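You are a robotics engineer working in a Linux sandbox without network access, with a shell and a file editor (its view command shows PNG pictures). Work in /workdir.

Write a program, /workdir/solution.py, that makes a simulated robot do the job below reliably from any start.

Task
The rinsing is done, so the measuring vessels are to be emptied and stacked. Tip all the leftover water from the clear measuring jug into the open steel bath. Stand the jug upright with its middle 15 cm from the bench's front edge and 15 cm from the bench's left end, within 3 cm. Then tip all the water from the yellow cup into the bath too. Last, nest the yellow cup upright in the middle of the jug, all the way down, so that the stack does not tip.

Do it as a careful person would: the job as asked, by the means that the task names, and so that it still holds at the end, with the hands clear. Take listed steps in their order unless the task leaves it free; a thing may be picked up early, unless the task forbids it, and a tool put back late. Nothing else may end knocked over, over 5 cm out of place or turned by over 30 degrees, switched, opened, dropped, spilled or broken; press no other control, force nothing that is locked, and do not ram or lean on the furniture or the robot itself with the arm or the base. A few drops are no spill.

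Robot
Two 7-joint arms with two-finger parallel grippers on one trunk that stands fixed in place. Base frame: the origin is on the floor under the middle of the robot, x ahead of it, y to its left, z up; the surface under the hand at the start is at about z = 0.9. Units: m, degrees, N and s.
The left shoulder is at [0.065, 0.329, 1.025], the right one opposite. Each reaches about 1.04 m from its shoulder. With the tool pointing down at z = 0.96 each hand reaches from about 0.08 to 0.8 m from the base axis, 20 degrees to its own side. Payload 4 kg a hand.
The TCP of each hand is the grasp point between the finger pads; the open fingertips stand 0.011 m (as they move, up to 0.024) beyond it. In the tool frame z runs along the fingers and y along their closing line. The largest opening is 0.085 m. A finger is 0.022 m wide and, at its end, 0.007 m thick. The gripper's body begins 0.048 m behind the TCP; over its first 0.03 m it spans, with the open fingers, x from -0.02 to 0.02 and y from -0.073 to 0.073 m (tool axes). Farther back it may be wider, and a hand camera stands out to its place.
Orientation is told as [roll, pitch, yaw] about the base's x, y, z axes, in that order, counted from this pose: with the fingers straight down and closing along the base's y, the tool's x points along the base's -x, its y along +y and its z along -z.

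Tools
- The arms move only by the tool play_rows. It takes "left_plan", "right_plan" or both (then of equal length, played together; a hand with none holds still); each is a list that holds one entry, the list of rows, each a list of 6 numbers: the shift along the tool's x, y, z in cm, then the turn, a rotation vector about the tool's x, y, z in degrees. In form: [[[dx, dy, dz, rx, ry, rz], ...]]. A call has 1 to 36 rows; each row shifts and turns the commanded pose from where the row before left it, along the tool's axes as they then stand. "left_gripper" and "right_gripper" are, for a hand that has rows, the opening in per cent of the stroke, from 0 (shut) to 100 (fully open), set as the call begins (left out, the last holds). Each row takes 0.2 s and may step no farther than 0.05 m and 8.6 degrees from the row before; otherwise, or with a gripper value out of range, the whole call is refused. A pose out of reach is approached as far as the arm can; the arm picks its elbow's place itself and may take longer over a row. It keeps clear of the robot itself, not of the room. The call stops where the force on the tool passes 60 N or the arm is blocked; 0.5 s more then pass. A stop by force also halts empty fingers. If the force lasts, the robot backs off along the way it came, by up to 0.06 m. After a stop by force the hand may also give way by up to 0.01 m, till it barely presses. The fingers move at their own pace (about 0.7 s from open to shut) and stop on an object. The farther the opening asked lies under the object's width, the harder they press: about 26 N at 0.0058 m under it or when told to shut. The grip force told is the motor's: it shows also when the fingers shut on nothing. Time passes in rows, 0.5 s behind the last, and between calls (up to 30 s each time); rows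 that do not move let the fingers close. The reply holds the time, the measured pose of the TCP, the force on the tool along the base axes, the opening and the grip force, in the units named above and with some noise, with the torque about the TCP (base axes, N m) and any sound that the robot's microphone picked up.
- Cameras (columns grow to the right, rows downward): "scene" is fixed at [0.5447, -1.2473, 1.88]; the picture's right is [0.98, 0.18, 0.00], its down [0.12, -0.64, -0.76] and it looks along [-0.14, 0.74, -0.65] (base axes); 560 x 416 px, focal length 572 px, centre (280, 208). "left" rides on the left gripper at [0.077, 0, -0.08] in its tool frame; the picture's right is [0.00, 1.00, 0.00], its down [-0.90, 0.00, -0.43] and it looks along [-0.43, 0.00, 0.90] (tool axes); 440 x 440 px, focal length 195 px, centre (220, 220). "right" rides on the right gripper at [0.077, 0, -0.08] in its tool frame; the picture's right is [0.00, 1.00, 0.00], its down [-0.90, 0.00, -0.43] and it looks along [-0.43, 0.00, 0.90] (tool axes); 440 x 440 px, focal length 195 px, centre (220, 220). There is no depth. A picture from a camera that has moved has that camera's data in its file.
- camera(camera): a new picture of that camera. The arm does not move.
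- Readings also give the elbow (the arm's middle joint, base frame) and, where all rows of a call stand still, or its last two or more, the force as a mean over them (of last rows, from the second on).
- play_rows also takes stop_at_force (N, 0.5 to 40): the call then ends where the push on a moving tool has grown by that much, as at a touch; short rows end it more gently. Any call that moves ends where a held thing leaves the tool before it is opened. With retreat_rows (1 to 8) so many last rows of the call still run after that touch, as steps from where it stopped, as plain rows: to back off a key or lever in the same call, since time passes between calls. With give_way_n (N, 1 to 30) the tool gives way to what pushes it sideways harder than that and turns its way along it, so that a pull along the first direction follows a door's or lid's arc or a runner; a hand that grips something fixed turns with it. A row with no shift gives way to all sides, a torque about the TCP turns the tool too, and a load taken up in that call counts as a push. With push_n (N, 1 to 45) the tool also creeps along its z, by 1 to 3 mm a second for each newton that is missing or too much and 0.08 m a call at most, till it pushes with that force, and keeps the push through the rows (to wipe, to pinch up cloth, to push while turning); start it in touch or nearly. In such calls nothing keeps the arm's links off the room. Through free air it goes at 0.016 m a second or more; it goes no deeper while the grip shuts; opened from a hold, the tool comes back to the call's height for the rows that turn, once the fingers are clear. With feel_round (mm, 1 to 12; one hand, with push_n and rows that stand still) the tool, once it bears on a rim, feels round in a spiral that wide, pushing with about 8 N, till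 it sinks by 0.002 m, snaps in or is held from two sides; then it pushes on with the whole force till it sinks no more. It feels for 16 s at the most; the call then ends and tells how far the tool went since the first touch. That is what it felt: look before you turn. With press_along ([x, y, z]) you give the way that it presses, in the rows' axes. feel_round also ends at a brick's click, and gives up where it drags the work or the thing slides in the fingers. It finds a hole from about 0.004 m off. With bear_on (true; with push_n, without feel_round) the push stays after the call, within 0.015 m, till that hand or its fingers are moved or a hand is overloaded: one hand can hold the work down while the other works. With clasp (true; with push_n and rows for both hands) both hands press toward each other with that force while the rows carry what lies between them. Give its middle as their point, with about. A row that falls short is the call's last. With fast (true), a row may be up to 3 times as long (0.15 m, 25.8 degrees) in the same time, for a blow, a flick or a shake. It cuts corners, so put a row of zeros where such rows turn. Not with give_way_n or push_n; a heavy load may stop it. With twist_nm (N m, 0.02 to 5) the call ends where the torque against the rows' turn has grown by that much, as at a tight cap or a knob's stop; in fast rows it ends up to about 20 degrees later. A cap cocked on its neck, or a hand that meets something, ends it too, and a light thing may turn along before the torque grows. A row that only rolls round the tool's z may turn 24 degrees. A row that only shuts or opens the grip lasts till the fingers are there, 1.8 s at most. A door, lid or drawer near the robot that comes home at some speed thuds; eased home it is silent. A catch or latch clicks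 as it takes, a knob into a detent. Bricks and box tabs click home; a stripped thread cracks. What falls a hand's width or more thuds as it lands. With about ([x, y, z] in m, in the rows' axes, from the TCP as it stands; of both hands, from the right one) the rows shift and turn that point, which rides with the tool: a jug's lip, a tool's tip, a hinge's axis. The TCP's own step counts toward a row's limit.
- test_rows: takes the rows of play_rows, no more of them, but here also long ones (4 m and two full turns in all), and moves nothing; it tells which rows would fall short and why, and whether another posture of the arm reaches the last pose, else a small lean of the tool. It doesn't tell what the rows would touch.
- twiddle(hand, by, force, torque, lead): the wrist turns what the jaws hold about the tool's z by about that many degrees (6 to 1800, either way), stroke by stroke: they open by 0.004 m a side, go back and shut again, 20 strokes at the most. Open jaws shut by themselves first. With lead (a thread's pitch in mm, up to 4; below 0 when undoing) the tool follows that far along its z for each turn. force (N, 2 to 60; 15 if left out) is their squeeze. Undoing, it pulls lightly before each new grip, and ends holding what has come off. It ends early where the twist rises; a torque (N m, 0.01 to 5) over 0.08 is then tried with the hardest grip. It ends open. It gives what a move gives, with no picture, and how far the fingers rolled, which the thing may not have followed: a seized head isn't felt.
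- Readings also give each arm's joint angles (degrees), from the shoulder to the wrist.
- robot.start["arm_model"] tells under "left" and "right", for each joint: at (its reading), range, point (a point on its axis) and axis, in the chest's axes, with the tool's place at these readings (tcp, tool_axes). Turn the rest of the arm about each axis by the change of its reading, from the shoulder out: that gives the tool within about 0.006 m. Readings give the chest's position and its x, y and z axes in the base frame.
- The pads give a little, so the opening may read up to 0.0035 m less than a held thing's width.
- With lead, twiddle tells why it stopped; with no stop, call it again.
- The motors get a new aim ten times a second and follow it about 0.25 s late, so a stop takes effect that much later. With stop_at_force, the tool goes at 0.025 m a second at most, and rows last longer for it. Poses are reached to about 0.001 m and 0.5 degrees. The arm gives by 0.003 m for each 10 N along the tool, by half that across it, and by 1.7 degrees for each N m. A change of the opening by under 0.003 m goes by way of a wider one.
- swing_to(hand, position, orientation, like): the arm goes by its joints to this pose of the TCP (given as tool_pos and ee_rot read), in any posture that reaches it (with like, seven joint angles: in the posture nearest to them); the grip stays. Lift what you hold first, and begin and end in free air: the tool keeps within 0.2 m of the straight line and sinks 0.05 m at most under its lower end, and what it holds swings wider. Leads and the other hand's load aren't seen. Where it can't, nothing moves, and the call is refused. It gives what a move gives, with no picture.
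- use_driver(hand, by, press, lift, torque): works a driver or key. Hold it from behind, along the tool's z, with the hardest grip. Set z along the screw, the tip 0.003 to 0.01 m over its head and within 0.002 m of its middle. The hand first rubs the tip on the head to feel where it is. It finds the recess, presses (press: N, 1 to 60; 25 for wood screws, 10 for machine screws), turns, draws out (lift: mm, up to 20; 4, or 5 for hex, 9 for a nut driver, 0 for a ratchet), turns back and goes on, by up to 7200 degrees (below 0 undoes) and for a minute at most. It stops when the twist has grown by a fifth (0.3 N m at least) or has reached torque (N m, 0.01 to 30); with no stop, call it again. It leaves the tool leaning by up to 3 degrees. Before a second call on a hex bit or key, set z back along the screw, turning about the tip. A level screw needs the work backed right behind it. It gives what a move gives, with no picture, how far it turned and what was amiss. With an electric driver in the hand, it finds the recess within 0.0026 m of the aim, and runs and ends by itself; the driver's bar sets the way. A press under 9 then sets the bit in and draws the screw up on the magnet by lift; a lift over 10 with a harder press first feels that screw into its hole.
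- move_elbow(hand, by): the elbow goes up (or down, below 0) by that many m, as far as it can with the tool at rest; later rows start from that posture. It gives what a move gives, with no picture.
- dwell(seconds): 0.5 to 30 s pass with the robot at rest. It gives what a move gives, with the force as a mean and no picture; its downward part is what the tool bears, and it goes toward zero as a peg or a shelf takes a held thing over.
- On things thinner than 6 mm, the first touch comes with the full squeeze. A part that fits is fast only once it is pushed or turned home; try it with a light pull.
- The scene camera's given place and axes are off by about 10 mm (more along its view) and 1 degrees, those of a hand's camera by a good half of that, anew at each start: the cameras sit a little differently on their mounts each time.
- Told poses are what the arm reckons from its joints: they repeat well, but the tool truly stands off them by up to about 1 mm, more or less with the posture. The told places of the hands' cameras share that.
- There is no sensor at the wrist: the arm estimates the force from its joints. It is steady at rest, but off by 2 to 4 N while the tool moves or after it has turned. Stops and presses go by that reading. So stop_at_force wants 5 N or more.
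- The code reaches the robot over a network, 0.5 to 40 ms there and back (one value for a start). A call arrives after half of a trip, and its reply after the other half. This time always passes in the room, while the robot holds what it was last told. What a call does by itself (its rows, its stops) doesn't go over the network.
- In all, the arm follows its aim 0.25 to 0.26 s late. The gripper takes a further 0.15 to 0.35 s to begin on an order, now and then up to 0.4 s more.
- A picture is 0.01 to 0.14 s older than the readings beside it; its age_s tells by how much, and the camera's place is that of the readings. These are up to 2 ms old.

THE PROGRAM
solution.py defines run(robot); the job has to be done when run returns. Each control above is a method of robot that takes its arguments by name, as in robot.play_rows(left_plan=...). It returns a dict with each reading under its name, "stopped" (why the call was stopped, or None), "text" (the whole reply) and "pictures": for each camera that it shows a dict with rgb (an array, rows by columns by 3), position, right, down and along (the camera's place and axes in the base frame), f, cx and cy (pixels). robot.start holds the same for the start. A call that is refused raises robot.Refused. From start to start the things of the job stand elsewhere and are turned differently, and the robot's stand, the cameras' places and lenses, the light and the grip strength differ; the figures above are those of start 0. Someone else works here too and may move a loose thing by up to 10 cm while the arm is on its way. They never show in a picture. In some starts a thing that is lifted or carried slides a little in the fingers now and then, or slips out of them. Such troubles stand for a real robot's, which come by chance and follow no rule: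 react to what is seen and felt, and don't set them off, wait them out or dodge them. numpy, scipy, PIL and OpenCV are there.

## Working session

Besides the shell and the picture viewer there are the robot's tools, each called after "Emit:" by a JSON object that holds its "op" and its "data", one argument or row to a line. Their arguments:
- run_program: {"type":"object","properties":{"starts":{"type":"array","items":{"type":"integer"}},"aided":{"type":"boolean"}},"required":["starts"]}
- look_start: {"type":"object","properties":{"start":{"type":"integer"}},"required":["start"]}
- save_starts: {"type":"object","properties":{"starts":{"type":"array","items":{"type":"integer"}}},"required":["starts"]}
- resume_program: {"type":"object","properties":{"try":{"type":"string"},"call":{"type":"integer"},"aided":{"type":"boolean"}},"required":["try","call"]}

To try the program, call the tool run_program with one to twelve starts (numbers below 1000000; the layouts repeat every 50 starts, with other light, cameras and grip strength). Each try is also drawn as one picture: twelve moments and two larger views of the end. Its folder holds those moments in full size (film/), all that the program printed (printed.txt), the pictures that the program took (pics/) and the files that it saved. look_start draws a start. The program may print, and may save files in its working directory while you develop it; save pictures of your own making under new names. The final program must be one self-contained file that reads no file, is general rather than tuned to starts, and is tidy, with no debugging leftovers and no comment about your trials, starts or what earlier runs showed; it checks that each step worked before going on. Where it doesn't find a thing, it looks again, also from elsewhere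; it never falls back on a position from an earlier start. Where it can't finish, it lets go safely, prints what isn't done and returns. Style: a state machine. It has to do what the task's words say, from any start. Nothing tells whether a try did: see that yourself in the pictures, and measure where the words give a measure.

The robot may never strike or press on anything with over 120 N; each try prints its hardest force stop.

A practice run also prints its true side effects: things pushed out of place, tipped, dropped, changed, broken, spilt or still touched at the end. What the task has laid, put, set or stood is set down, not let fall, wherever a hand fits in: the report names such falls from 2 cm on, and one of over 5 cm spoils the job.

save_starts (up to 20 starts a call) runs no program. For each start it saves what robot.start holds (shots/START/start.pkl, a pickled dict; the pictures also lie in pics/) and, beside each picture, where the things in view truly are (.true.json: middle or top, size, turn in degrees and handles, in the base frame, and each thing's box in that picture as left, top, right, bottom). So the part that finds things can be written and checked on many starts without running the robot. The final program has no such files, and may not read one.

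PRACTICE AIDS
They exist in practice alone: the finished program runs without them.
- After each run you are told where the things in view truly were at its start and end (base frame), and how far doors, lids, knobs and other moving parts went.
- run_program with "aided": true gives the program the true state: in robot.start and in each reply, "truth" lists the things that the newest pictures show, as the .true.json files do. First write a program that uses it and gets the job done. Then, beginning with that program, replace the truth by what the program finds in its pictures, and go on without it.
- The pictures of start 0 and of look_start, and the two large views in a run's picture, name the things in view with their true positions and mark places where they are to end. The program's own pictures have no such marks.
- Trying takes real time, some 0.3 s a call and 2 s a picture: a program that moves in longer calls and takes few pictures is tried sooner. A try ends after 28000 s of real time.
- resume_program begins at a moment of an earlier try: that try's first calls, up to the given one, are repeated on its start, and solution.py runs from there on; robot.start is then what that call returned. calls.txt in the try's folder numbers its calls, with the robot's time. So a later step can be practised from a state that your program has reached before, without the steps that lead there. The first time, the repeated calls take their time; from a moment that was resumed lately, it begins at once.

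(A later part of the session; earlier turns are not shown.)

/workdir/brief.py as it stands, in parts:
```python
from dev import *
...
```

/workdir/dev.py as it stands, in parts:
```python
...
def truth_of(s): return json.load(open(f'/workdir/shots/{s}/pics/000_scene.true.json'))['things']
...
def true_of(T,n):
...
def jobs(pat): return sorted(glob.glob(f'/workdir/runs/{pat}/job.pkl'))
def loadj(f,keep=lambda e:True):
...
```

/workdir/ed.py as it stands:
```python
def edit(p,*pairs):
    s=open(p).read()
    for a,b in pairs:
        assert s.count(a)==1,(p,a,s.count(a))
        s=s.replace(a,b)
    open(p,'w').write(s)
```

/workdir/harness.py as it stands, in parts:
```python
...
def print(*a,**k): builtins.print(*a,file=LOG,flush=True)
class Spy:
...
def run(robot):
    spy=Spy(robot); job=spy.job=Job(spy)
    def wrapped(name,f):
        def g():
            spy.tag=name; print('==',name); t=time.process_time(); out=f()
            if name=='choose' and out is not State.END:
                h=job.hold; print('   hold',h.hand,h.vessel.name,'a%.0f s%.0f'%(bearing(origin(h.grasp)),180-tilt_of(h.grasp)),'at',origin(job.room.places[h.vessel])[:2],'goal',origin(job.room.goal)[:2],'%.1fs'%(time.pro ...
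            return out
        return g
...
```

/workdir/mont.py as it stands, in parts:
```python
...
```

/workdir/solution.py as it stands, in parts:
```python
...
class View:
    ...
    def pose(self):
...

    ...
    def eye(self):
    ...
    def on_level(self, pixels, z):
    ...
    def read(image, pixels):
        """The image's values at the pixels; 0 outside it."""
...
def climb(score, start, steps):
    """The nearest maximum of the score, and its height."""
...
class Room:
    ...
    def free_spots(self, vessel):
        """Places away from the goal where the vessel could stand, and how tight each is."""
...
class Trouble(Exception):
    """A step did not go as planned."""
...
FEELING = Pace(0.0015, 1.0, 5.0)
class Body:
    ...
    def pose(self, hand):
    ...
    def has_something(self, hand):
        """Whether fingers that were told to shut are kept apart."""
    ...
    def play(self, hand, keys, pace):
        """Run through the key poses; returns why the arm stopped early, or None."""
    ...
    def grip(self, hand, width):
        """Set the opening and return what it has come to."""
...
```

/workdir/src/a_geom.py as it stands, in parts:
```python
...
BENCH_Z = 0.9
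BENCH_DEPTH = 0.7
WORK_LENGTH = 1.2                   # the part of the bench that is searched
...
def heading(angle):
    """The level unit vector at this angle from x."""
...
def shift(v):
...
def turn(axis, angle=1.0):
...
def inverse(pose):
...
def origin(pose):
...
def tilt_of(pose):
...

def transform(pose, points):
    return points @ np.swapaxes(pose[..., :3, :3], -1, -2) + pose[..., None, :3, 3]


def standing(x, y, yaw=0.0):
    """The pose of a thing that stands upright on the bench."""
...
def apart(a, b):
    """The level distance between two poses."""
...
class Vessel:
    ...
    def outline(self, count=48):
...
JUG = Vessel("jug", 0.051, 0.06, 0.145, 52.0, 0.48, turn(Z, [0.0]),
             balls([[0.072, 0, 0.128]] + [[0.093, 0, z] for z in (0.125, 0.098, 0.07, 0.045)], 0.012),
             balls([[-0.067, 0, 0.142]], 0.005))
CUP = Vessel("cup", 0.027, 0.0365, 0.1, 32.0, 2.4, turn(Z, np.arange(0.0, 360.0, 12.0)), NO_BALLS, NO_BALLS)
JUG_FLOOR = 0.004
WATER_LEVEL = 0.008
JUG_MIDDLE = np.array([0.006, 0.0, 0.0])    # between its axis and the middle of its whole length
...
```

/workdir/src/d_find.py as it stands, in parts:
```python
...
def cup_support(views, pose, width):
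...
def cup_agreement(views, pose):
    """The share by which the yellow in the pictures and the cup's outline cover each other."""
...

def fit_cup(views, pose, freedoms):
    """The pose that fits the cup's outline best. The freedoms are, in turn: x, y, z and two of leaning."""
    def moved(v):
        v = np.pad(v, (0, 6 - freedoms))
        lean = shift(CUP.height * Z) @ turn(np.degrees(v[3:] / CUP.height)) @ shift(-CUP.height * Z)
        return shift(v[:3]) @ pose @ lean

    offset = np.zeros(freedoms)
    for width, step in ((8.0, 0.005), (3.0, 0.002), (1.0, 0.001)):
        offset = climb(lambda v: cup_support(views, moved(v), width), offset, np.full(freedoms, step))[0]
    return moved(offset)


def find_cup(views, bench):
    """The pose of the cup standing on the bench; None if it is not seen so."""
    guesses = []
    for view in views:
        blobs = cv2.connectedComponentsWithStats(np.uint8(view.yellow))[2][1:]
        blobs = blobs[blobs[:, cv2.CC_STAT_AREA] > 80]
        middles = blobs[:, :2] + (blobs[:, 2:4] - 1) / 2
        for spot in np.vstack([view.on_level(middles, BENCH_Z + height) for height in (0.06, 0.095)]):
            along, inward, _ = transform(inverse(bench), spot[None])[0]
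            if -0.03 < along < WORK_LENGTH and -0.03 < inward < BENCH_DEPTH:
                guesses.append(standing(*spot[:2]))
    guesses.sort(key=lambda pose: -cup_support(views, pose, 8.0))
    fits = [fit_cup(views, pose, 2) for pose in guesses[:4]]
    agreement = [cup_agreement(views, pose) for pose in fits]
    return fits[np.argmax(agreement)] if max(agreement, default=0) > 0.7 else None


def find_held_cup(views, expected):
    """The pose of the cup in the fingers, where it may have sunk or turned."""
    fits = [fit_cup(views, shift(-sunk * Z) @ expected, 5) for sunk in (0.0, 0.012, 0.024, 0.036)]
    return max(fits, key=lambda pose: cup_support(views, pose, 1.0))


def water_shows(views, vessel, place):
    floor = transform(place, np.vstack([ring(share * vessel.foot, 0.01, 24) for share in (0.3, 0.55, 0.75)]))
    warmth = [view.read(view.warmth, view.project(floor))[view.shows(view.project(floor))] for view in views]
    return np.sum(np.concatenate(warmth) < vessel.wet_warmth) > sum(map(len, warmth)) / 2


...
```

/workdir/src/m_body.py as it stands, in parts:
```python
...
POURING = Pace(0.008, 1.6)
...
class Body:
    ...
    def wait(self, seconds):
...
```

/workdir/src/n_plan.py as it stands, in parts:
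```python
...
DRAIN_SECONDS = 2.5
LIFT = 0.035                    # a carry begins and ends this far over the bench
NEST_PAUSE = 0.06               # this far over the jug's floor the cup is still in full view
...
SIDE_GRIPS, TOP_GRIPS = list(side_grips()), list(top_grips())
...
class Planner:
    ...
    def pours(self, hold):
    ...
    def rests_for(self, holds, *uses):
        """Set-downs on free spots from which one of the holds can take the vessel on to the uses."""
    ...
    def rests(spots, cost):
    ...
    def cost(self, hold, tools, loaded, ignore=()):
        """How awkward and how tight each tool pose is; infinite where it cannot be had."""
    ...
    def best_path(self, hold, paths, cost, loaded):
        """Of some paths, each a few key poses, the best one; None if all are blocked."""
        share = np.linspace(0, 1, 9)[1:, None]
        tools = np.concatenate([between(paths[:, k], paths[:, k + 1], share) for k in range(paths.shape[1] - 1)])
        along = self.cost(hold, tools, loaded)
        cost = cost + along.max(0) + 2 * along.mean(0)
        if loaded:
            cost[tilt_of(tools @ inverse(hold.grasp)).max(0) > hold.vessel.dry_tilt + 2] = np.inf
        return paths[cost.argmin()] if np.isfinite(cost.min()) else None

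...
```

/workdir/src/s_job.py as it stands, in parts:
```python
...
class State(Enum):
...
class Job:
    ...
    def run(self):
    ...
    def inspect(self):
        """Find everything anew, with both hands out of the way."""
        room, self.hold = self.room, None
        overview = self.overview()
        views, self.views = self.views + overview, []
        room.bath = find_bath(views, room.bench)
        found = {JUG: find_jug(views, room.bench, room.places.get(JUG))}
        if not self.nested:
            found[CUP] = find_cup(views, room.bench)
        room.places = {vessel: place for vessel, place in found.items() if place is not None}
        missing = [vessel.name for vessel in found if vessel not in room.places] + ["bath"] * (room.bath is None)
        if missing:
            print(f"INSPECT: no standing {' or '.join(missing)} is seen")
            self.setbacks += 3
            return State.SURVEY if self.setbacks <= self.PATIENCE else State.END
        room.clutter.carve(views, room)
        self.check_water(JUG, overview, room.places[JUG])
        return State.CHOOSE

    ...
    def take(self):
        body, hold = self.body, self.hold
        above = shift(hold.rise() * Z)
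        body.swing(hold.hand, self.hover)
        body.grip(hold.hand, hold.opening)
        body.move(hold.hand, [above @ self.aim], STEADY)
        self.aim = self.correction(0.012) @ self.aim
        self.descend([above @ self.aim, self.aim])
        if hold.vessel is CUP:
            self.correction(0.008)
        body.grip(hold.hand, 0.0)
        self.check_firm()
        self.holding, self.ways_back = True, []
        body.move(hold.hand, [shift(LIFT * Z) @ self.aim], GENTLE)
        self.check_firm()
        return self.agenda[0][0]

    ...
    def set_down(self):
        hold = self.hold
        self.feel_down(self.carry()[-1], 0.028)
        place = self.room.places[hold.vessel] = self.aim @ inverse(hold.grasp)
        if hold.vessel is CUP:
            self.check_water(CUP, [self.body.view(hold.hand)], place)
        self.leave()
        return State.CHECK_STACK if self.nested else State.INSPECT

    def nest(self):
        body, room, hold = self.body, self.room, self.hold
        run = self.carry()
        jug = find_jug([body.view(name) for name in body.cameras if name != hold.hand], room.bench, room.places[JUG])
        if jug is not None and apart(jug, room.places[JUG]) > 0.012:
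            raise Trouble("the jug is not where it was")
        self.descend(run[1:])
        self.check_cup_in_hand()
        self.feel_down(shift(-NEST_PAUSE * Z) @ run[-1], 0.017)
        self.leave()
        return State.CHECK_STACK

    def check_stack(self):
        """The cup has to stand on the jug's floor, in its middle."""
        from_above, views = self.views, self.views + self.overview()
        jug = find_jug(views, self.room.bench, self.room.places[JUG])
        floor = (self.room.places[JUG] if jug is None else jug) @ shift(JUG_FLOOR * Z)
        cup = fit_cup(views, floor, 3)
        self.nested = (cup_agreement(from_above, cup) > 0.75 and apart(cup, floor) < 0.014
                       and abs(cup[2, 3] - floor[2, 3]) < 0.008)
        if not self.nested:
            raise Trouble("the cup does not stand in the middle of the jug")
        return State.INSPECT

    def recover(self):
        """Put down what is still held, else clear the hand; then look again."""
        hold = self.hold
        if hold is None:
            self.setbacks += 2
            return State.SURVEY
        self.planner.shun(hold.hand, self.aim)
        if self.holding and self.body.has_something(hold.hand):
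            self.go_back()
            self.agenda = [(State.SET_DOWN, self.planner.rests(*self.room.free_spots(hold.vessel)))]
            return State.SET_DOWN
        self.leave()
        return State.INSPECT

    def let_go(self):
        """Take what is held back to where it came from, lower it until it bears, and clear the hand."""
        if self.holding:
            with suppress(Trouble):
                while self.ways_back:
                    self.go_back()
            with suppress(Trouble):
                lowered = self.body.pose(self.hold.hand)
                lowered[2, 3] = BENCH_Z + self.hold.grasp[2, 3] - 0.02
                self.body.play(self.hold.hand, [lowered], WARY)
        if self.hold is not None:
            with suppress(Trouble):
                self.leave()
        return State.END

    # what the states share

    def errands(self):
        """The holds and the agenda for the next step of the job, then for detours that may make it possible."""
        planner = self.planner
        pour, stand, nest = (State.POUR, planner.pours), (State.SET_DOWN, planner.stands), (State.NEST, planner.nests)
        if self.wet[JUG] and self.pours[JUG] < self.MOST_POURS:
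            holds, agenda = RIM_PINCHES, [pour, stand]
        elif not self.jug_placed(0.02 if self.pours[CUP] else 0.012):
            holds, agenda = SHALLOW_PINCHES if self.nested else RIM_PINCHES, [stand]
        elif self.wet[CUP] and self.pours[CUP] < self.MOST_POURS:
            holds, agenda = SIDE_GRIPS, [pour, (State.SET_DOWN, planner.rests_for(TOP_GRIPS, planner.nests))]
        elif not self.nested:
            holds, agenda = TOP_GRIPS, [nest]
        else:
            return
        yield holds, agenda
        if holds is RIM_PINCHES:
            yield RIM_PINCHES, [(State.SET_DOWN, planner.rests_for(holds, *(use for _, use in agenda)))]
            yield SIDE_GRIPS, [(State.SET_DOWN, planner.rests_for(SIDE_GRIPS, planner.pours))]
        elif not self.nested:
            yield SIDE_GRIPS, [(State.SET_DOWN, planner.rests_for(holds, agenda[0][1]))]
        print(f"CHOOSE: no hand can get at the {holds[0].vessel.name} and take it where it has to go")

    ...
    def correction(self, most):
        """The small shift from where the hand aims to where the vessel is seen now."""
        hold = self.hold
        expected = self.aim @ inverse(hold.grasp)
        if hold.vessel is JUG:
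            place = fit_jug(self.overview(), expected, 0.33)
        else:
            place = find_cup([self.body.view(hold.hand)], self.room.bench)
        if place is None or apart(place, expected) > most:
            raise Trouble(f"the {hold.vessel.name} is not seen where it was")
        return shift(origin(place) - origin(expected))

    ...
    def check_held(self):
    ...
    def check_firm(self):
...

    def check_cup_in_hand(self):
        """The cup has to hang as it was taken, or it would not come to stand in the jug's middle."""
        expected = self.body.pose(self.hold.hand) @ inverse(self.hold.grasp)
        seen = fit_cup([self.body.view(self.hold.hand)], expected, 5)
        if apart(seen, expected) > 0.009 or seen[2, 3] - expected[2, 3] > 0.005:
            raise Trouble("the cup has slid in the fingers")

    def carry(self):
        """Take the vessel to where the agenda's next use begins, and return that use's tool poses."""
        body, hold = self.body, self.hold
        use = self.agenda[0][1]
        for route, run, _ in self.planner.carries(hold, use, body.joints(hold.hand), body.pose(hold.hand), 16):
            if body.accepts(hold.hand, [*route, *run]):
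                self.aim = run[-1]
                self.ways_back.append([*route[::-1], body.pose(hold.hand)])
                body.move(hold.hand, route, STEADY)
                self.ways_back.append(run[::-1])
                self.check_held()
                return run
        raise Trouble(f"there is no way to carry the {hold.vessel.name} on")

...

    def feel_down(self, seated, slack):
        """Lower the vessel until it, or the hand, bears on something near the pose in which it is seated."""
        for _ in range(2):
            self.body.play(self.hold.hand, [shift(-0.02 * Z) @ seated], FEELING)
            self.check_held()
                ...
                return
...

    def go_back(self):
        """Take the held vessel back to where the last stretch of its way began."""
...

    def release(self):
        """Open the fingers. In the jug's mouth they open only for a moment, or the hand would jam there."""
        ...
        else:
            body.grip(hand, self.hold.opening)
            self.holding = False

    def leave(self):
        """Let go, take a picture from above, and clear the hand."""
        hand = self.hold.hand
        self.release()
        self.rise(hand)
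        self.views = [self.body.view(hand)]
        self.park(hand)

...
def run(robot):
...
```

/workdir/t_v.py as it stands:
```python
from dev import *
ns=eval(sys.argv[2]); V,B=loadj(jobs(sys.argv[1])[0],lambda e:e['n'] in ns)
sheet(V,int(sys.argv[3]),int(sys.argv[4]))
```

```bash
cd /workdir && python - <<'E'
from ed import edit
s=open('src/d_find.py').read()
a=s.index('def fit_cup('); b=s.index('def water_shows')
s=s[:a]+'''def fit_cup(views, pose, freedoms):
    """The pose that fits the cup's outline best, free to shift along (x, y, z) or turn about (X, Y, Z) some axes."""
    motions = np.eye(6)[["xyzXYZ".index(letter) for letter in freedoms]]
    mouth = origin(pose @ shift(CUP.height * Z))

    def moved(v):
        move, spin = np.split(v @ motions, 2)
        return shift(mouth + move) @ turn(np.degrees(spin / CUP.height)) @ shift(-mouth) @ pose

    offset = np.zeros(len(motions))
    for width, step in ((8.0, 0.005), (3.0, 0.002), (1.0, 0.001)):
        offset = climb(lambda v: cup_support(views, moved(v), width), offset, np.full(len(motions), step))[0]
    return moved(offset)


def find_cup(views, bench, lying=False):
    """The pose of the cup standing, or lying, on the bench; None if it is not seen so."""
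    stances, heights, freedoms = [np.eye(4)], (0.06, 0.095), "xy"
    if lying:
        stances, heights, freedoms = CUP.alike[::2] @ CUP_ON_ITS_SIDE, (0.035,), "xyZ"
    guesses = []
    for view in views:
        blobs = cv2.connectedComponentsWithStats(np.uint8(view.yellow))[2][1:]
        blobs = blobs[blobs[:, cv2.CC_STAT_AREA] > 80]
        middles = blobs[:, :2] + (blobs[:, 2:4] - 1) / 2
        for spot in np.vstack([view.on_level(middles, BENCH_Z + height) for height in heights]):
            along, inward, _ = transform(inverse(bench), spot[None])[0]
            if -0.03 < along < WORK_LENGTH and -0.03 < inward < BENCH_DEPTH:
                guesses.extend(standing(*spot[:2]) @ stances)
    guesses.sort(key=lambda pose: -cup_support(views, pose, 8.0))
    fits = [fit_cup(views, pose, freedoms) for pose in guesses[:8 if lying else 4]]
    agreement = [cup_agreement(views, pose) for pose in fits]
    return fits[np.argmax(agreement)] if max(agreement, default=0) > 0.7 else None


def find_held_cup(views, expected):
    """The pose of the upright cup in the fingers, where it may have sunk or turned."""
    fits = [fit_cup(views, shift(-sunk * Z) @ expected, "xyzXY") for sunk in (0.0, 0.012, 0.024, 0.036)]
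    return max(fits, key=lambda pose: cup_support(views, pose, 1.0))


'''+s[b:]
open('src/d_find.py','w').write(s)
edit('src/a_geom.py',('JUG_FLOOR = 0.004\n','CUP_ON_ITS_SIDE = shift([-CUP.height / 2, 0, CUP.foot]) @ turn(Y, 85.0)\nJUG_FLOOR = 0.004\n'),
('def transform(pose','''def lies(pose):
    return tilt_of(pose) > 45


def transform(pose'''))
edit('src/n_plan.py',('LIFT = 0.035 ','LIFT = 0.045 '),
('''            cost[tilt_of(tools @ inverse(hold.grasp)).max(0) > hold.vessel.dry_tilt + 2] = np.inf
''','''            most_tilt = max(hold.vessel.dry_tilt, tilt_of(paths[0, 0] @ inverse(hold.grasp))) + 2
            cost[tilt_of(tools @ inverse(hold.grasp)).max(0) > most_tilt] = np.inf
'''))
s=open('src/s_job.py').read()
a=s.index('    def feel_down('); b=s.index('    def go_back')
s=s[:a]+'''    def feel_down(self, seated, slack=0.008):
        """Lower the vessel until it, or the hand, bears; returns whether that is within the slack of its seat.

        A touch higher up counts only when it comes again at the same height.
        """
        body, hand = self.body, self.hold.hand
        heights = [np.inf]
        while len(heights) < 2 or slack < heights[-1] < heights[-2] - 0.002:
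            body.play(hand, [shift(-0.02 * Z) @ seated], FEELING)
            self.check_held()
            heights.append(body.pose(hand)[2, 3] - seated[2, 3])
        return heights[-1] <= slack

    def stand_here(self):
        """Lower the vessel onto what lies right under it."""
        tool = self.body.pose(self.hold.hand)
        lowest = transform(tool @ inverse(self.hold.grasp), self.hold.vessel.outline())[:, 2].min()
        self.feel_down(shift((BENCH_Z - lowest) * Z) @ tool)

'''+s[b:]
a=s.index('    def check_cup_in_hand('); b=s.index('    def carry(')
s=s[:a]+'''    def held_cup(self):
        """The cup's pose as it is seen in the fingers, and as it should be."""
        expected = self.body.pose(self.hold.hand) @ inverse(self.hold.grasp)
        return find_held_cup([self.body.view(self.hold.hand)], expected), expected

    def has_slid(self, first_width):
        """The cup's sliding is seen. The jug's is felt: less of its curved wall keeps the fingers less apart."""
        hold = self.hold
        if hold.vessel is JUG:
            return self.body.width(hold.hand) < first_width - 0.002
        seen, expected = (origin(pose @ hold.grasp) for pose in self.held_cup())
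        return np.linalg.norm(seen - expected) > (0.006 if hold in TOP_GRIPS else 0.012)

'''+s[b:]
a=s.index('        if self.holding and self.body.has_some'); b=s.index('    # what the states share')
s=s[:a]+'''        if self.holding and self.body.has_something(hold.hand):
            self.go_back()
            if self.ways_back:
                self.agenda = [(State.SET_DOWN, self.planner.rests(*self.room.free_spots(hold.vessel)))]
                return State.SET_DOWN
            self.stand_here()
        self.leave()
        return State.INSPECT

    def let_go(self):
        """Take what is held back to where it was last low over the bench, stand it there, and clear the hand."""
        if self.holding:
            with suppress(Trouble):
                low = BENCH_Z + self.hold.grasp[2, 3] + LIFT + 0.005
                while self.ways_back and self.body.pose(self.hold.hand)[2, 3] > low:
                    self.go_back()
            with suppress(Trouble):
                self.stand_here()
        if self.hold is not None:
            with suppress(Trouble):
                self.leave()
        return State.END

'''+s[b:]
open('src/s_job.py','w').write(s)
edit('src/s_job.py',
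('''        body.grip(hold.hand, 0.0)
''','''        width = body.grip(hold.hand, 0.0)
'''),
('''        self.check_firm()
        return self.agenda[0][0]''','''        self.check_firm()
        if self.setbacks < self.PATIENCE / 2 and not lies(self.room.places[hold.vessel]) and self.has_slid(width):
            raise Trouble(f"the {hold.vessel.name} has slid in the fingers")
        return self.agenda[0][0]'''),
('self.feel_down(self.carry()[-1], 0.028)','self.feel_down(self.carry()[-1])'),
('''        self.check_cup_in_hand()
        self.feel_down(shift(-NEST_PAUSE * Z) @ run[-1], 0.017)
''','''        seen, expected = self.held_cup()
        if apart(seen, expected) > 0.009 or seen[2, 3] - expected[2, 3] > 0.005:
            raise Trouble("the cup has slid in the fingers")
        if not self.feel_down(shift(-NEST_PAUSE * Z) @ run[-1], 0.017):
            raise Trouble("the cup does not go all the way down")
'''),
('fit_cup(views, floor, 3)','fit_cup(views, floor, "xyz")'),
('''            found[CUP] = find_cup(views, room.bench)
''','''            cup = find_cup(views, room.bench)
            found[CUP] = find_cup(views, room.bench, lying=True) if cup is None else cup
'''),
('''f"INSPECT: no standing {' or '.join(missing)} is seen"''','''f"INSPECT: no {' or '.join(missing)} is seen on the bench"'''),
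('find_cup([self.body.view(hold.hand)], self.room.bench)','find_cup([self.body.view(hold.hand)], self.room.bench, lies(expected))'),
('''        if self.wet[JUG] and self.pours[JUG] < self.MOST_POURS:
''','''        if not self.nested and lies(self.room.places[CUP]):
            holds, agenda = SIDE_GRIPS, [(State.SET_DOWN, planner.rests_for(TOP_GRIPS))]
        elif self.wet[JUG] and self.pours[JUG] < self.MOST_POURS:
'''))
E
cat >> harness.py <<'E'
E
python - <<'E'
from ed import edit
edit('/workdir/harness.py',("    def wrapped(name,f):","    if 'PRESET' in globals(): PRESET(job)\n    def wrapped(name,f):"))
E
(cat src/*.py harness.py; echo "def PRESET(job): job.wet={JUG:False,CUP:False}; job.pours={JUG:1,CUP:1}") > solution.py; python -c "import solution"; tail -3 runs/015_start36/calls.txt | cut -c1-150
```

```text
156 336.8 s play_rows
157 336.8 s camera
158 339.6 s swing_to
```

Emit:
{"op": "resume_program", "data": {
  "try": "015_start36",
  "call": 158,
  "aided": true
}}

```text
start 36: the program ran to its end; ended at 617 s after 113 calls; force stops 0; side effects: none; picture: runs/016_start36/film.png
truly, at the start (base frame, m): measuring jug middle [0.455, 0.227, 0.972], turned -45.0 degrees; ultrasonic bath middle [0.721, 0.259, 0.99], turned -43.0 degrees; plastic cup middle [0.679, -0.122, 0.95], turned -46.0 degrees; ultrasonic bath timer knob middle [0.68, 0.165, 0.932], turned to 0.0 degrees (shut 0.0, open 270.0); sealant tin middle [0.724, 0.492, 0.925], turned -45.0 degrees
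truly, at the end (base frame, m): measuring jug middle [0.487, 0.113, 0.972], turned -73.0 degrees; ultrasonic bath middle [0.721, 0.259, 0.99], turned -43.0 degrees; fitting bench top top [1.365, -0.474, 0.9], turned -45.0 degrees; plastic cup middle [0.486, 0.125, 0.954], turned 29.0 degrees
truly, parts that move: ultrasonic bath timer knob turns from 0 (shut) to 270 (open) degrees: 0 at the start, 0 to 0 on the way, 0 at the end; tester lid turns from 0 (shut) to 100 (open) degrees: -0 at the start, -0 to -0 on the way, -0 at the end; left fitting bench drawer slides from 0 (shut) to 465 (open) mm: 0 at the start, 0 to 0 on the way, 0 at the end; ultrasonic bath power button slides from 0 (shut) to 2 (open) mm: -0 at the start, -0 to -0 on the way, -0 at the end; green test button slides from 0 (shut) to 4 (open) mm: -0 at the start, -0 to -0 on the way, -0 at the end; tester power switch turns from 0 (shut) to 90 (open) degrees: 0 at the start, 0 to 0 on the way, 0 at the end
```

```bash
cd /workdir && python brief.py '016*'; grep -m1 -A26 hold runs/016*/dev.txt | cut -c1-120
```

```text
36 |rC52 [!TAKE: the right hand did not arrive (out of reach)] t85 [!RECOVER: the cup is not in the fingers] |rC40 [!TAKE: the cup moved] |lC40 [!TAKE: the cup moved] |rC40 t1 |rC0 t1 OK axis2 mid15 cup4 z0.954
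   hold right cup a180 s52 at [ 0.7215 -0.0616] goal [0.4831 0.1248] 1.3s
== take
   25 swing r t410 [0.6621, -0.11, 1.1804] F [0.4, 0.5, -0.9] w 0.0848  
   26 play_ r t411 [0.6621, -0.1101, 1.1802] F [0.2, 0.3, -0.4] w 0.0848  
   27 play_ r t413 [0.6618, -0.1082, 0.986] F [0.6, 0.2, -0.8] w 0.0848  
   28 cam right
   29 play_ r t417 [0.6616, -0.1091, 0.9377] F [0.9, 0.6, 0.1] w 0.0848  
   30 cam right
   31 play_ r t419 [0.6615, -0.1092, 0.9379] F [0.4, 0.6, 0.3] w 0.0716  
   32 play_ r t421 [0.6637, -0.1083, 0.9955] F [0.0, 2.2, 13.8] w 0.018  
      TRUE plastic cup [0.693, -0.079, 0.933] -56.0 tilt 85 
TAKE: the right hand did not arrive (out of reach)
== recover
   33 play_ r t422 [0.6635, -0.108, 0.9968] F [0.8, -0.8, 3.8] w 0.0 stopped in row 1 (right hand): TOUCH 
      TRUE plastic cup [0.69, -0.076, 0.933] -51.0 tilt 86 
RECOVER: the cup is not in the fingers
== recover
   34 play_ r t424 [0.6634, -0.108, 0.9965] F [-0.1, -0.3, -1.4] w 0.0851  
      TRUE plastic cup [0.692, -0.078, 0.933] -51.0 tilt 85 
   35 play_ r t427 [0.5138, -0.1635, 1.1772] F [0.1, 0.2, -0.8] w 0.0851  
   36 cam right
   37 swing r t440 [0.4408, -0.4414, 1.286] F [-1.0, -0.7, -0.9] w 0.0851  
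== inspect
   38 cam scene
   39 cam left
   40 cam right
== choose
```

```bash
cd /workdir && grep -A60 '40 cam right' runs/016*/dev.txt | grep 'hold\|TRUE\|TAKE\|TOUCH' | cut -c1-120;  grep -B1 'TAKE' runs/016*/dev.txt | grep cam; sed -i 's/^sheet(V,/for v in V:\n    if v.tag=="take":\n        q=find_cup([v],B,True)\n        if q is not None:\n            print(v.n,origin(q),q[:3,2],cup_agreement([v],q))\n            for x in v.project(transform(q,CUP.outline()))[::2]: cv2.circle(v.bgr,tuple(np.int32(x)),1,(0,0,255),-1)\nsheet(V,/' t_v.py; python t_v.py 016_start36 '(28,30,36,38,39,44,46,55,57,59)' 4 330
```

```text
   hold right cup a180 s40 at [ 0.7295 -0.045 ] goal [0.4831 0.1248] 1.3s
TAKE: the cup is not seen where it was
   hold left cup a180 s40 at [ 0.7294 -0.0447] goal [0.4831 0.1248] 1.5s
TAKE: the cup is not seen where it was
   hold right cup a180 s40 at [ 0.7295 -0.0453] goal [0.4831 0.1248] 2.4s
      TRUE plastic cup [0.693, -0.077, 0.976] -52.0 tilt 85 
      TRUE plastic cup [0.577, -0.079, 1.112] 6.0 tilt 1 
      TRUE plastic cup [0.577, -0.078, 0.993] 6.0 tilt 1 
   76 play_ r t554 [0.5721, -0.0768, 0.9797] F [0.0, -1.7, 0.3] w 0.0713 stopped in row 33 (right hand): TOUCH 
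      TRUE plastic cup [0.576, -0.077, 0.95] 6.0 tilt 0 
   44 cam right
   57 cam left
28 [ 0.721  -0.0616  0.927 ] [-0.7859 -0.6122  0.0872] 0.9734455958549223
30 [ 0.7198 -0.0612  0.927 ] [-0.7768 -0.6237  0.0872] 0.9797842935342258
44 [ 0.7228 -0.0993  0.927 ] [-0.9911 -0.101   0.0872] 0.7974829696339915
55 [ 0.7267 -0.0452  0.927 ] [-0.7101 -0.6987  0.0872] 0.9785364703107494
```

View /workdir/my/a.png

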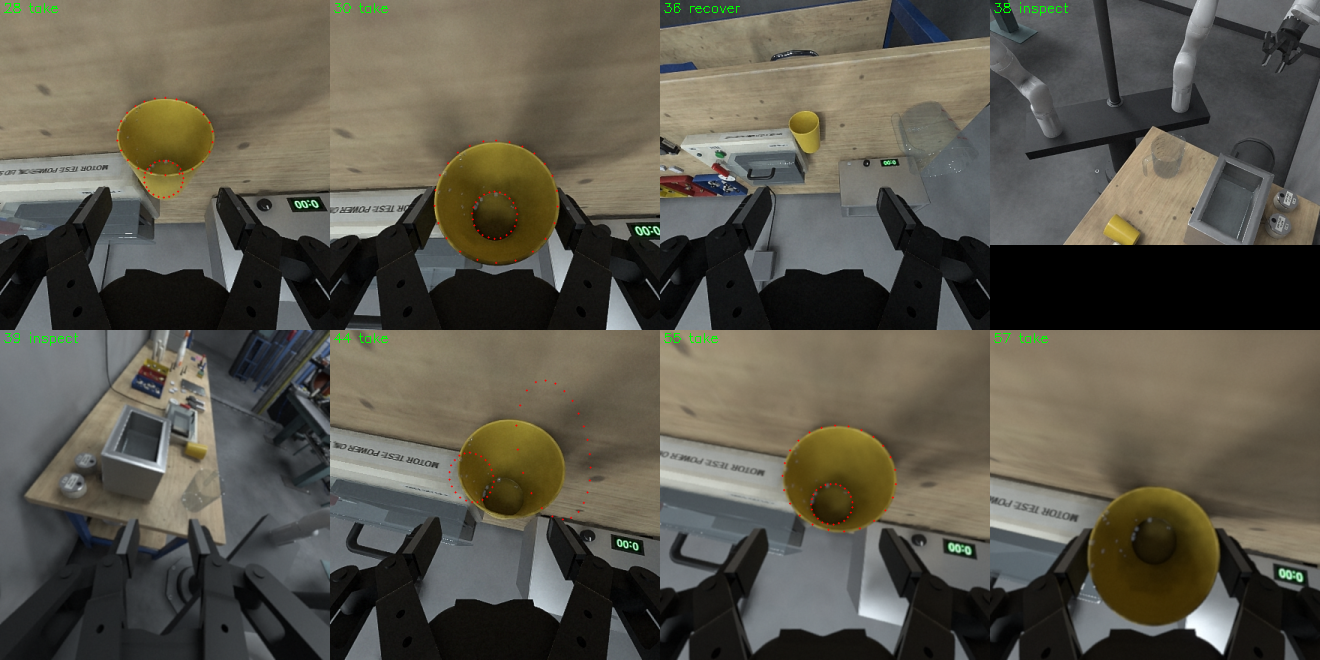

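```bash
cd /workdir && cat > solution.py <<'E'
import numpy as np
from scipy.spatial.transform import Rotation as R
def run(robot):
    r=robot.start; f=lambda r:print(r['time_s'],r['right_tool_pos'],r['right_joint angles'],r['right_force'],r['right_width'],r['stopped'])
    f(r); M=R.from_euler('xyz',r['right_ee_rot'],degrees=True).as_matrix()@np.diag([-1,1,-1])
    rows=[[*(M.T@[0,0,1.125]),0,0,0]]*4
    print(robot.test_rows(right_plan=[rows]))
    r=robot.play_rows(right_plan=[rows]); f(r); print(r['text'][-500:])
E
```

```text
(no output)
```

Emit:
{"op": "resume_program", "data": {
  "try": "016_start36",
  "call": 189
}}

```text
start 36: the program ran to its end; ended at 420 s after 2 calls; force stops 0; side effects: beaker tipped; beaker is still touched; picture: runs/017_start36/film.png
truly, at the start (base frame, m): measuring jug middle [0.455, 0.227, 0.972], turned -45.0 degrees; ultrasonic bath middle [0.721, 0.259, 0.99], turned -43.0 degrees; plastic cup middle [0.679, -0.122, 0.95], turned -46.0 degrees; ultrasonic bath timer knob middle [0.68, 0.165, 0.932], turned to 0.0 degrees (shut 0.0, open 270.0); sealant tin middle [0.724, 0.492, 0.925], turned -45.0 degrees
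truly, at the end (base frame, m): measuring jug middle [0.485, 0.115, 0.972], turned -72.0 degrees; ultrasonic bath middle [0.721, 0.259, 0.99], turned -43.0 degrees; fitting bench top top [1.365, -0.474, 0.9], turned -45.0 degrees; plastic cup middle [0.682, -0.091, 0.978], turned -68.0 degrees; tester lid middle [0.855, -0.114, 0.995], turned to -0.0 degrees (shut 0.0, open 100.0); ultrasonic bath timer knob middle [0.68, 0.165, 0.932], turned to 0.0 degrees (shut 0.0, open 270.0); tester power switch middle [0.972, -0.23, 0.974], turned to 0.0 degrees (shut 0.0, open 90.0)
truly, parts that move: ultrasonic bath timer knob turns from 0 (shut) to 270 (open) degrees: 0 at the start, 0 to 0 on the way, 0 at the end; ultrasonic bath power button slides from 0 (shut) to 2 (open) mm: -0 at the start, -0 to -0 on the way, -0 at the end; tester lid turns from 0 (shut) to 100 (open) degrees: -0 at the start, -0 to -0 on the way, -0 at the end; tester power switch turns from 0 (shut) to 90 (open) degrees: 0 at the start, 0 to 0 on the way, 0 at the end
418.9 [0.6614, -0.1092, 0.9379] [10.3, 33.0, -5.0, 92.4, -24.8, 26.6, -135.3] [0.4, 0.6, 0.3] 0.0716 None
{'stopped': None, 'text': 'every row is in reach', 'every row is in reach': '', 'pictures': {}}
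420.2 [0.661, -0.1094, 0.9834] [11.2, 29.6, -3.6, 88.7, -21.6, 33.3, -139.8] [0.3, 0.6, -1.1] 0.0716 None
.1]
left_elbow: [0.0931, 0.4031, 1.4382]
right_tool_pos: [0.661, -0.1094, 0.9834]
right_ee_rot: [0.1, -33.0, 38.9]
right_force: [0.3, 0.6, -1.1]
right_wrist_torque: [-0.1, 0.04, -0.21]
right_width: 0.0716
right_grasp_force: 32.6
right_joint angles: [11.2, 29.6, -3.6, 88.7, -21.6, 33.3, -139.8]
right_elbow: [0.2641, -0.2949, 1.3911]
right joints allow a turn about the tool's z of: [60.0, -360.0]
chest position: [-0.0002, 0.0, 1.0249]
chest axes: [[1.0, 0.0, 0.0], [0.0, 1.0, 0.0], [0.0, 0.0, 1.0]]
```

```bash
cd /workdir && cat > solution.py <<'E'
def run(robot):
    print(robot.start['text'][-900:])
E
```

```text
(no output)
```

Emit:
{"op": "resume_program", "data": {
  "try": "016_start36",
  "call": 190
}}

```text
start 36: the program ran to its end; ended at 420 s after 0 calls; force stops 0; side effects: beaker tipped; beaker is still touched; picture: runs/018_start36/film.png
truly, at the start (base frame, m): measuring jug middle [0.455, 0.227, 0.972], turned -45.0 degrees; ultrasonic bath middle [0.721, 0.259, 0.99], turned -43.0 degrees; plastic cup middle [0.679, -0.122, 0.95], turned -46.0 degrees; ultrasonic bath timer knob middle [0.68, 0.165, 0.932], turned to 0.0 degrees (shut 0.0, open 270.0); sealant tin middle [0.724, 0.492, 0.925], turned -45.0 degrees
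truly, at the end (base frame, m): measuring jug middle [0.485, 0.115, 0.972], turned -72.0 degrees; ultrasonic bath middle [0.721, 0.259, 0.99], turned -43.0 degrees; fitting bench top top [1.365, -0.474, 0.9], turned -45.0 degrees; plastic cup middle [0.682, -0.091, 0.977], turned -68.0 degrees; tester lid middle [0.855, -0.114, 0.995], turned to -0.0 degrees (shut 0.0, open 100.0); ultrasonic bath timer knob middle [0.68, 0.165, 0.932], turned to 0.0 degrees (shut 0.0, open 270.0); tester power switch middle [0.972, -0.23, 0.974], turned to 0.0 degrees (shut 0.0, open 90.0)
truly, parts that move: ultrasonic bath timer knob turns from 0 (shut) to 270 (open) degrees: 0 at the start, 0 to 0 on the way, 0 at the end; tester lid turns from 0 (shut) to 100 (open) degrees: -0 at the start, -0 to -0 on the way, -0 at the end; tester power switch turns from 0 (shut) to 90 (open) degrees: 0 at the start, 0 to 0 on the way, 0 at the end
time_s: 420.2
left_tool_pos: [0.4046, 0.4893, 1.2818]
left_ee_rot: [30.0, 53.5, 167.5]
left_force: [-0.8, -0.7, -1.2]
left_wrist_torque: [-0.28, -0.24, 0.0]
left_width: 0.04
left_grasp_force: 0.1
left_joint angles: [-61.8, 10.9, 4.0, 78.5, -57.6, 110.7, 82.1]
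left_elbow: [0.093, 0.403, 1.4382]
right_tool_pos: [0.6612, -0.1093, 0.9831]
right_ee_rot: [0.1, -33.0, 38.9]
right_force: [0.4, 0.6, -1.0]
right_wrist_torque: [-0.12, 0.05, -0.21]
right_width: 0.0716
right_grasp_force: 33.5
right_joint angles: [11.2, 29.6, -3.6, 88.7, -21.6, 33.3, -139.7]
right_elbow: [0.2649, -0.295, 1.3909]
right joints allow a turn about the tool's z of: [60.0, -360.0]
chest position: [-0.0002, 0.0, 1.0249]
chest axes: [[1.0, 0.0, 0.0], [0.0, 1.0, 0.0], [0.0, 0.0, 1.0]]
```

```bash
cd /workdir && cat > t_pre2.py <<'E'
from dev import *
from multiprocessing import Pool
def one(f):
    V,B=loadj(f,lambda e:e['tag']=='take' and e['hold'][1]=='cup' and e['widths'][e['hold'][0]]>.08 and e['name']==e['hold'][0]); out=[]; rng=np.random.default_rng(1)
    for v in V:
        h,_,g=v.e['hold']; ex=v.e['tools'][h]@inverse(g)
        if ex[2,3]>.99: continue
        ex[2,3]=.927 if lies(ex) else .9; p=true_of(v.T,'plastic cup'); M=shift(.05*Z)
        q=fit_cup([v],ex,'xy'); n0=shift(rng.uniform(.02,.06)*heading(rng.uniform(0,360)))@ex; n=fit_cup([v],n0,'xy')
        out.append((1000*apart(ex@M,p),1000*apart(q@M,p),cup_agreement([v],q),1000*apart(q,ex),cup_agreement([v],n)*(apart(n,n0)<.012)))
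    return out
if __name__=='__main__':
    r=np.array(sum(Pool(2).map(one,jobs(sys.argv[1])),[])); m=r[:,0]>12; print('moved',r[m].round(2)); r=r[~m]
    print(len(r),'ex',np.sort(r[:,0]).round()[-8:],'err',np.sort(r[:,1]).round()[-8:],'q',np.sort(r[:,2]).round(2)[:12],'neg',np.sort(r[:,4]).round(2)[-8:])
E
python t_pre2.py '01[01356]*'
```

```text
moved [[ 97.48 112.03   0.    20.97   0.1 ]
 [ 71.88  62.57   0.06  17.83   0.  ]
 [ 88.65  87.53   0.39  48.45   0.08]
 [ 64.85  71.62   0.28   9.17   0.  ]
 [ 60.6   58.39   0.15   6.65   0.33]
 [ 83.85  62.88   0.38  29.13   0.  ]
 [ 61.84  54.19   0.12  16.61   0.04]
 [ 68.84  56.42   0.19  14.09   0.  ]
 [ 51.    55.77   0.15   6.86   0.  ]]
176 ex [3. 3. 3. 3. 4. 4. 4. 5.] err [3. 3. 3. 4. 4. 4. 4. 4.] q [0.89 0.91 0.91 0.92 0.93 0.93 0.93 0.94 0.95 0.95 0.95 0.95] neg [0.58 0.58 0.58 0.62 0.65 0.65 0.67 0.69]
```

```bash
cd /workdir && python - <<'E'
from ed import edit
edit('src/s_job.py',
('''            place = find_cup([self.body.view(hold.hand)], self.room.bench, lies(expected))
''','''            views = [self.body.view(hold.hand)]
            place = fit_cup(views, expected, "xy")
            place = place if cup_agreement(views, place) > 0.78 else None
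'''),
('''        if self.holding and self.body.has_something(hold.hand):
''','''        self.body.wait(1.0)
        if self.holding and self.body.has_something(hold.hand):
'''),
('''        hand = self.hold.hand
        self.release()
''','''        hand = self.hold.hand
        if self.body.has_something(hand):
            self.release()
        self.holding = False
'''),
('''            body.grip(hand, self.hold.opening)
            self.holding = False
''','''            body.grip(hand, self.hold.opening)
'''))
E
(cat src/*.py harness.py; echo "def PRESET(job): job.wet={JUG:False,CUP:False}; job.pours={JUG:1,CUP:1}; job.nested=True") > solution.py; python -c "import solution"; tail -1 runs/011_start14/calls.txt
```

```text
104 248.6 s camera
```

Emit:
{"op": "resume_program", "data": {
  "try": "011_start14",
  "call": 101,
  "aided": true
}}

```text
start 14: the program ran to its end; ended at 332 s after 46 calls; force stops 0; side effects: none; picture: runs/019_start14/film.png
truly, at the start (base frame, m): measuring jug middle [0.503, 0.092, 0.972], turned -45.0 degrees; ultrasonic bath middle [0.78, 0.179, 0.99], turned -55.0 degrees; plastic cup middle [0.67, 0.009, 0.95], turned -98.0 degrees; sealant tin middle [0.719, 0.497, 0.925], turned -45.0 degrees; tester lid middle [0.855, -0.114, 0.995], turned to -0.0 degrees (shut 0.0, open 100.0)
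truly, at the end (base frame, m): measuring jug middle [0.494, 0.121, 0.972], turned -11.0 degrees; ultrasonic bath middle [0.78, 0.179, 0.99], turned -55.0 degrees; fitting bench top top [1.365, -0.474, 0.9], turned -45.0 degrees; plastic cup middle [0.485, 0.123, 0.954], turned 107.0 degrees
truly, parts that move: tester lid turns from 0 (shut) to 100 (open) degrees: -0 at the start, -0 to -0 on the way, -0 at the end; ultrasonic bath timer knob turns from 0 (shut) to 270 (open) degrees: 0 at the start, 0 to 0 on the way, 0 at the end; left fitting bench drawer slides from 0 (shut) to 465 (open) mm: 0 at the start, 0 to 0 on the way, 0 at the end; ultrasonic bath power button slides from 0 (shut) to 2 (open) mm: -0 at the start, -0 to -0 on the way, -0 at the end; green test button slides from 0 (shut) to 4 (open) mm: -0 at the start, -0 to -0 on the way, -0 at the end; tester power switch turns from 0 (shut) to 90 (open) degrees: 0 at the start, 0 to 0 on the way, 0 at the end
```

```bash
cd /workdir && python brief.py '019*'; grep -m1 -A26 hold runs/019*/dev.txt | grep -v 'cam ' | cut -c1-120
```

```text
14 |lJ28 t1 OK axis4 mid14 cup6 z0.954
   hold left jug a-119 s28 at [0.449  0.1385] goal [0.4801 0.1254] 0.3s
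== take
   25 swing l t305 [0.4107, 0.0966, 1.1796] F [-0.2, -1.1, -0.7] w 0.0848  
   26 play_ l t307 [0.411, 0.0968, 1.1796] F [-1.2, -1.4, -0.3] w 0.03  
   27 play_ l t308 [0.4107, 0.0971, 1.0832] F [-1.5, -0.4, 2.5] w 0.03  
   31 play_ l t311 [0.4123, 0.0979, 1.0329] F [0.2, 0.1, -0.9] w 0.03  
   32 play_ l t313 [0.4123, 0.0979, 1.0327] F [-0.3, -0.5, -1.5] w 0.006  
      TRUE measuring jug [0.469, 0.131, 0.973] -20.0 tilt 1 
      TRUE plastic cup [0.461, 0.135, 0.955] 98.0 tilt 1 
   33 play_ l t314 [0.4114, 0.0975, 1.078] F [0.7, -0.3, -4.5] w 0.006  
      TRUE measuring jug [0.468, 0.131, 1.019] -20.0 tilt 1 
      TRUE plastic cup [0.46, 0.134, 1.0] 98.0 tilt 1 
== set_down
   35 play_ l t316 [0.4424, 0.0785, 1.0774] F [1.0, -0.8, -2.9] w 0.006  
      TRUE measuring jug [0.494, 0.121, 1.019] -11.0 tilt 1 
      TRUE plastic cup [0.485, 0.123, 1.0] 106.0 tilt 1 
   36 play_ l t323 [0.4428, 0.0788, 1.0327] F [-0.6, 0.6, -1.6] w 0.006 stopped in row 34 (left hand): TOUCH 
      TRUE measuring jug [0.494, 0.121, 0.974] -11.0 tilt 1 
      TRUE plastic cup [0.485, 0.123, 0.955] 107.0 tilt 1 
   37 play_ l t324 [0.4428, 0.0788, 1.0327] F [-0.3, 0.4, -0.3] w 0.03  
   38 play_ l t327 [0.4424, 0.079, 1.18] F [-0.5, 0.5, -1.6] w 0.03  
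   40 swing l t332 [0.4025, 0.4913, 1.2813] F [-0.6, -0.4, 0.2] w 0.03  
== check_stack
```

```bash
cd /workdir && cat > faults.py <<'E'

def PRESET(job):
    T={t['name']:t for t in (lambda t:t['things'] if isinstance(t,dict) else t)(job.body.robot.start['truth'])}
    c=np.array(T['ultrasonic bath']['centre'][:2]+T['plastic cup']['centre'][:2]); s=next((k for k,v in KEYS.items() if np.abs(c-v).max()<.003),None); seen={}
    def once(k,n=1): seen[k]=seen.get(k,0)+1; return seen[k]<=n
    spy=job.body.robot
    def patch(o,name,pre=None,post=None):
        f=getattr(o,name)
        def g(*a,**k):
            if pre: pre(f,*a)
            r=f(*a,**k); return post(r,*a) if post else r
        setattr(o,name,g)
    def fail(m='FAKE'): raise Trouble(m)
    if s==1: patch(job,'check_firm',lambda f:spy.tag=='pour' and once(job.hold.vessel) and fail())
    if s==2: patch(job.body,'move',lambda f,h,k,p:p is POURING and once(job.hold.vessel) and (f(h,k[:1],p),fail()))
    if s==31:
        patch(job,'held_cup',lambda f:spy.tag=='nest' and once(1) and fail())
        patch(job,'feel_down',post=lambda r,*a:False if spy.tag=='nest' and once(2) else r)
    if s==3: patch(job,'carry',lambda f:spy.tag=='set_down' and once(job.hold.vessel) and fail())
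    if s==4:
        def late(r,*a):
            if spy.tag=='nest': job.setbacks=30; fail()
            return r
        patch(job,'feel_down',post=late)
    if s==5:
        def late(f,*a):
            if spy.tag=='pour': job.setbacks=30; fail()
        patch(job.body,'wait',late)
    if s==7: patch(job.planner,'choose',post=lambda r,holds,uses:None if (len(uses)==2 or holds is TOP_GRIPS) and once(id(holds)) else r)
    if s==10:
        def wet(r,v,*a):
            if job.pours[v] and once(v): job.wet[v]=True
        patch(job,'check_water',post=wet)
E
python - <<'E' > my/keys.py
from dev import *
print('KEYS=',{s:(lambda T:T['ultrasonic bath']['centre'][:2]+T['plastic cup']['centre'][:2])({t['name']:t for t in truth_of(s)}) for s in (1,2,3,4,5,7,10,31)})
E
cat src/*.py harness.py my/keys.py faults.py > solution.py; python -c "import solution"
```

```text
(no output)
```

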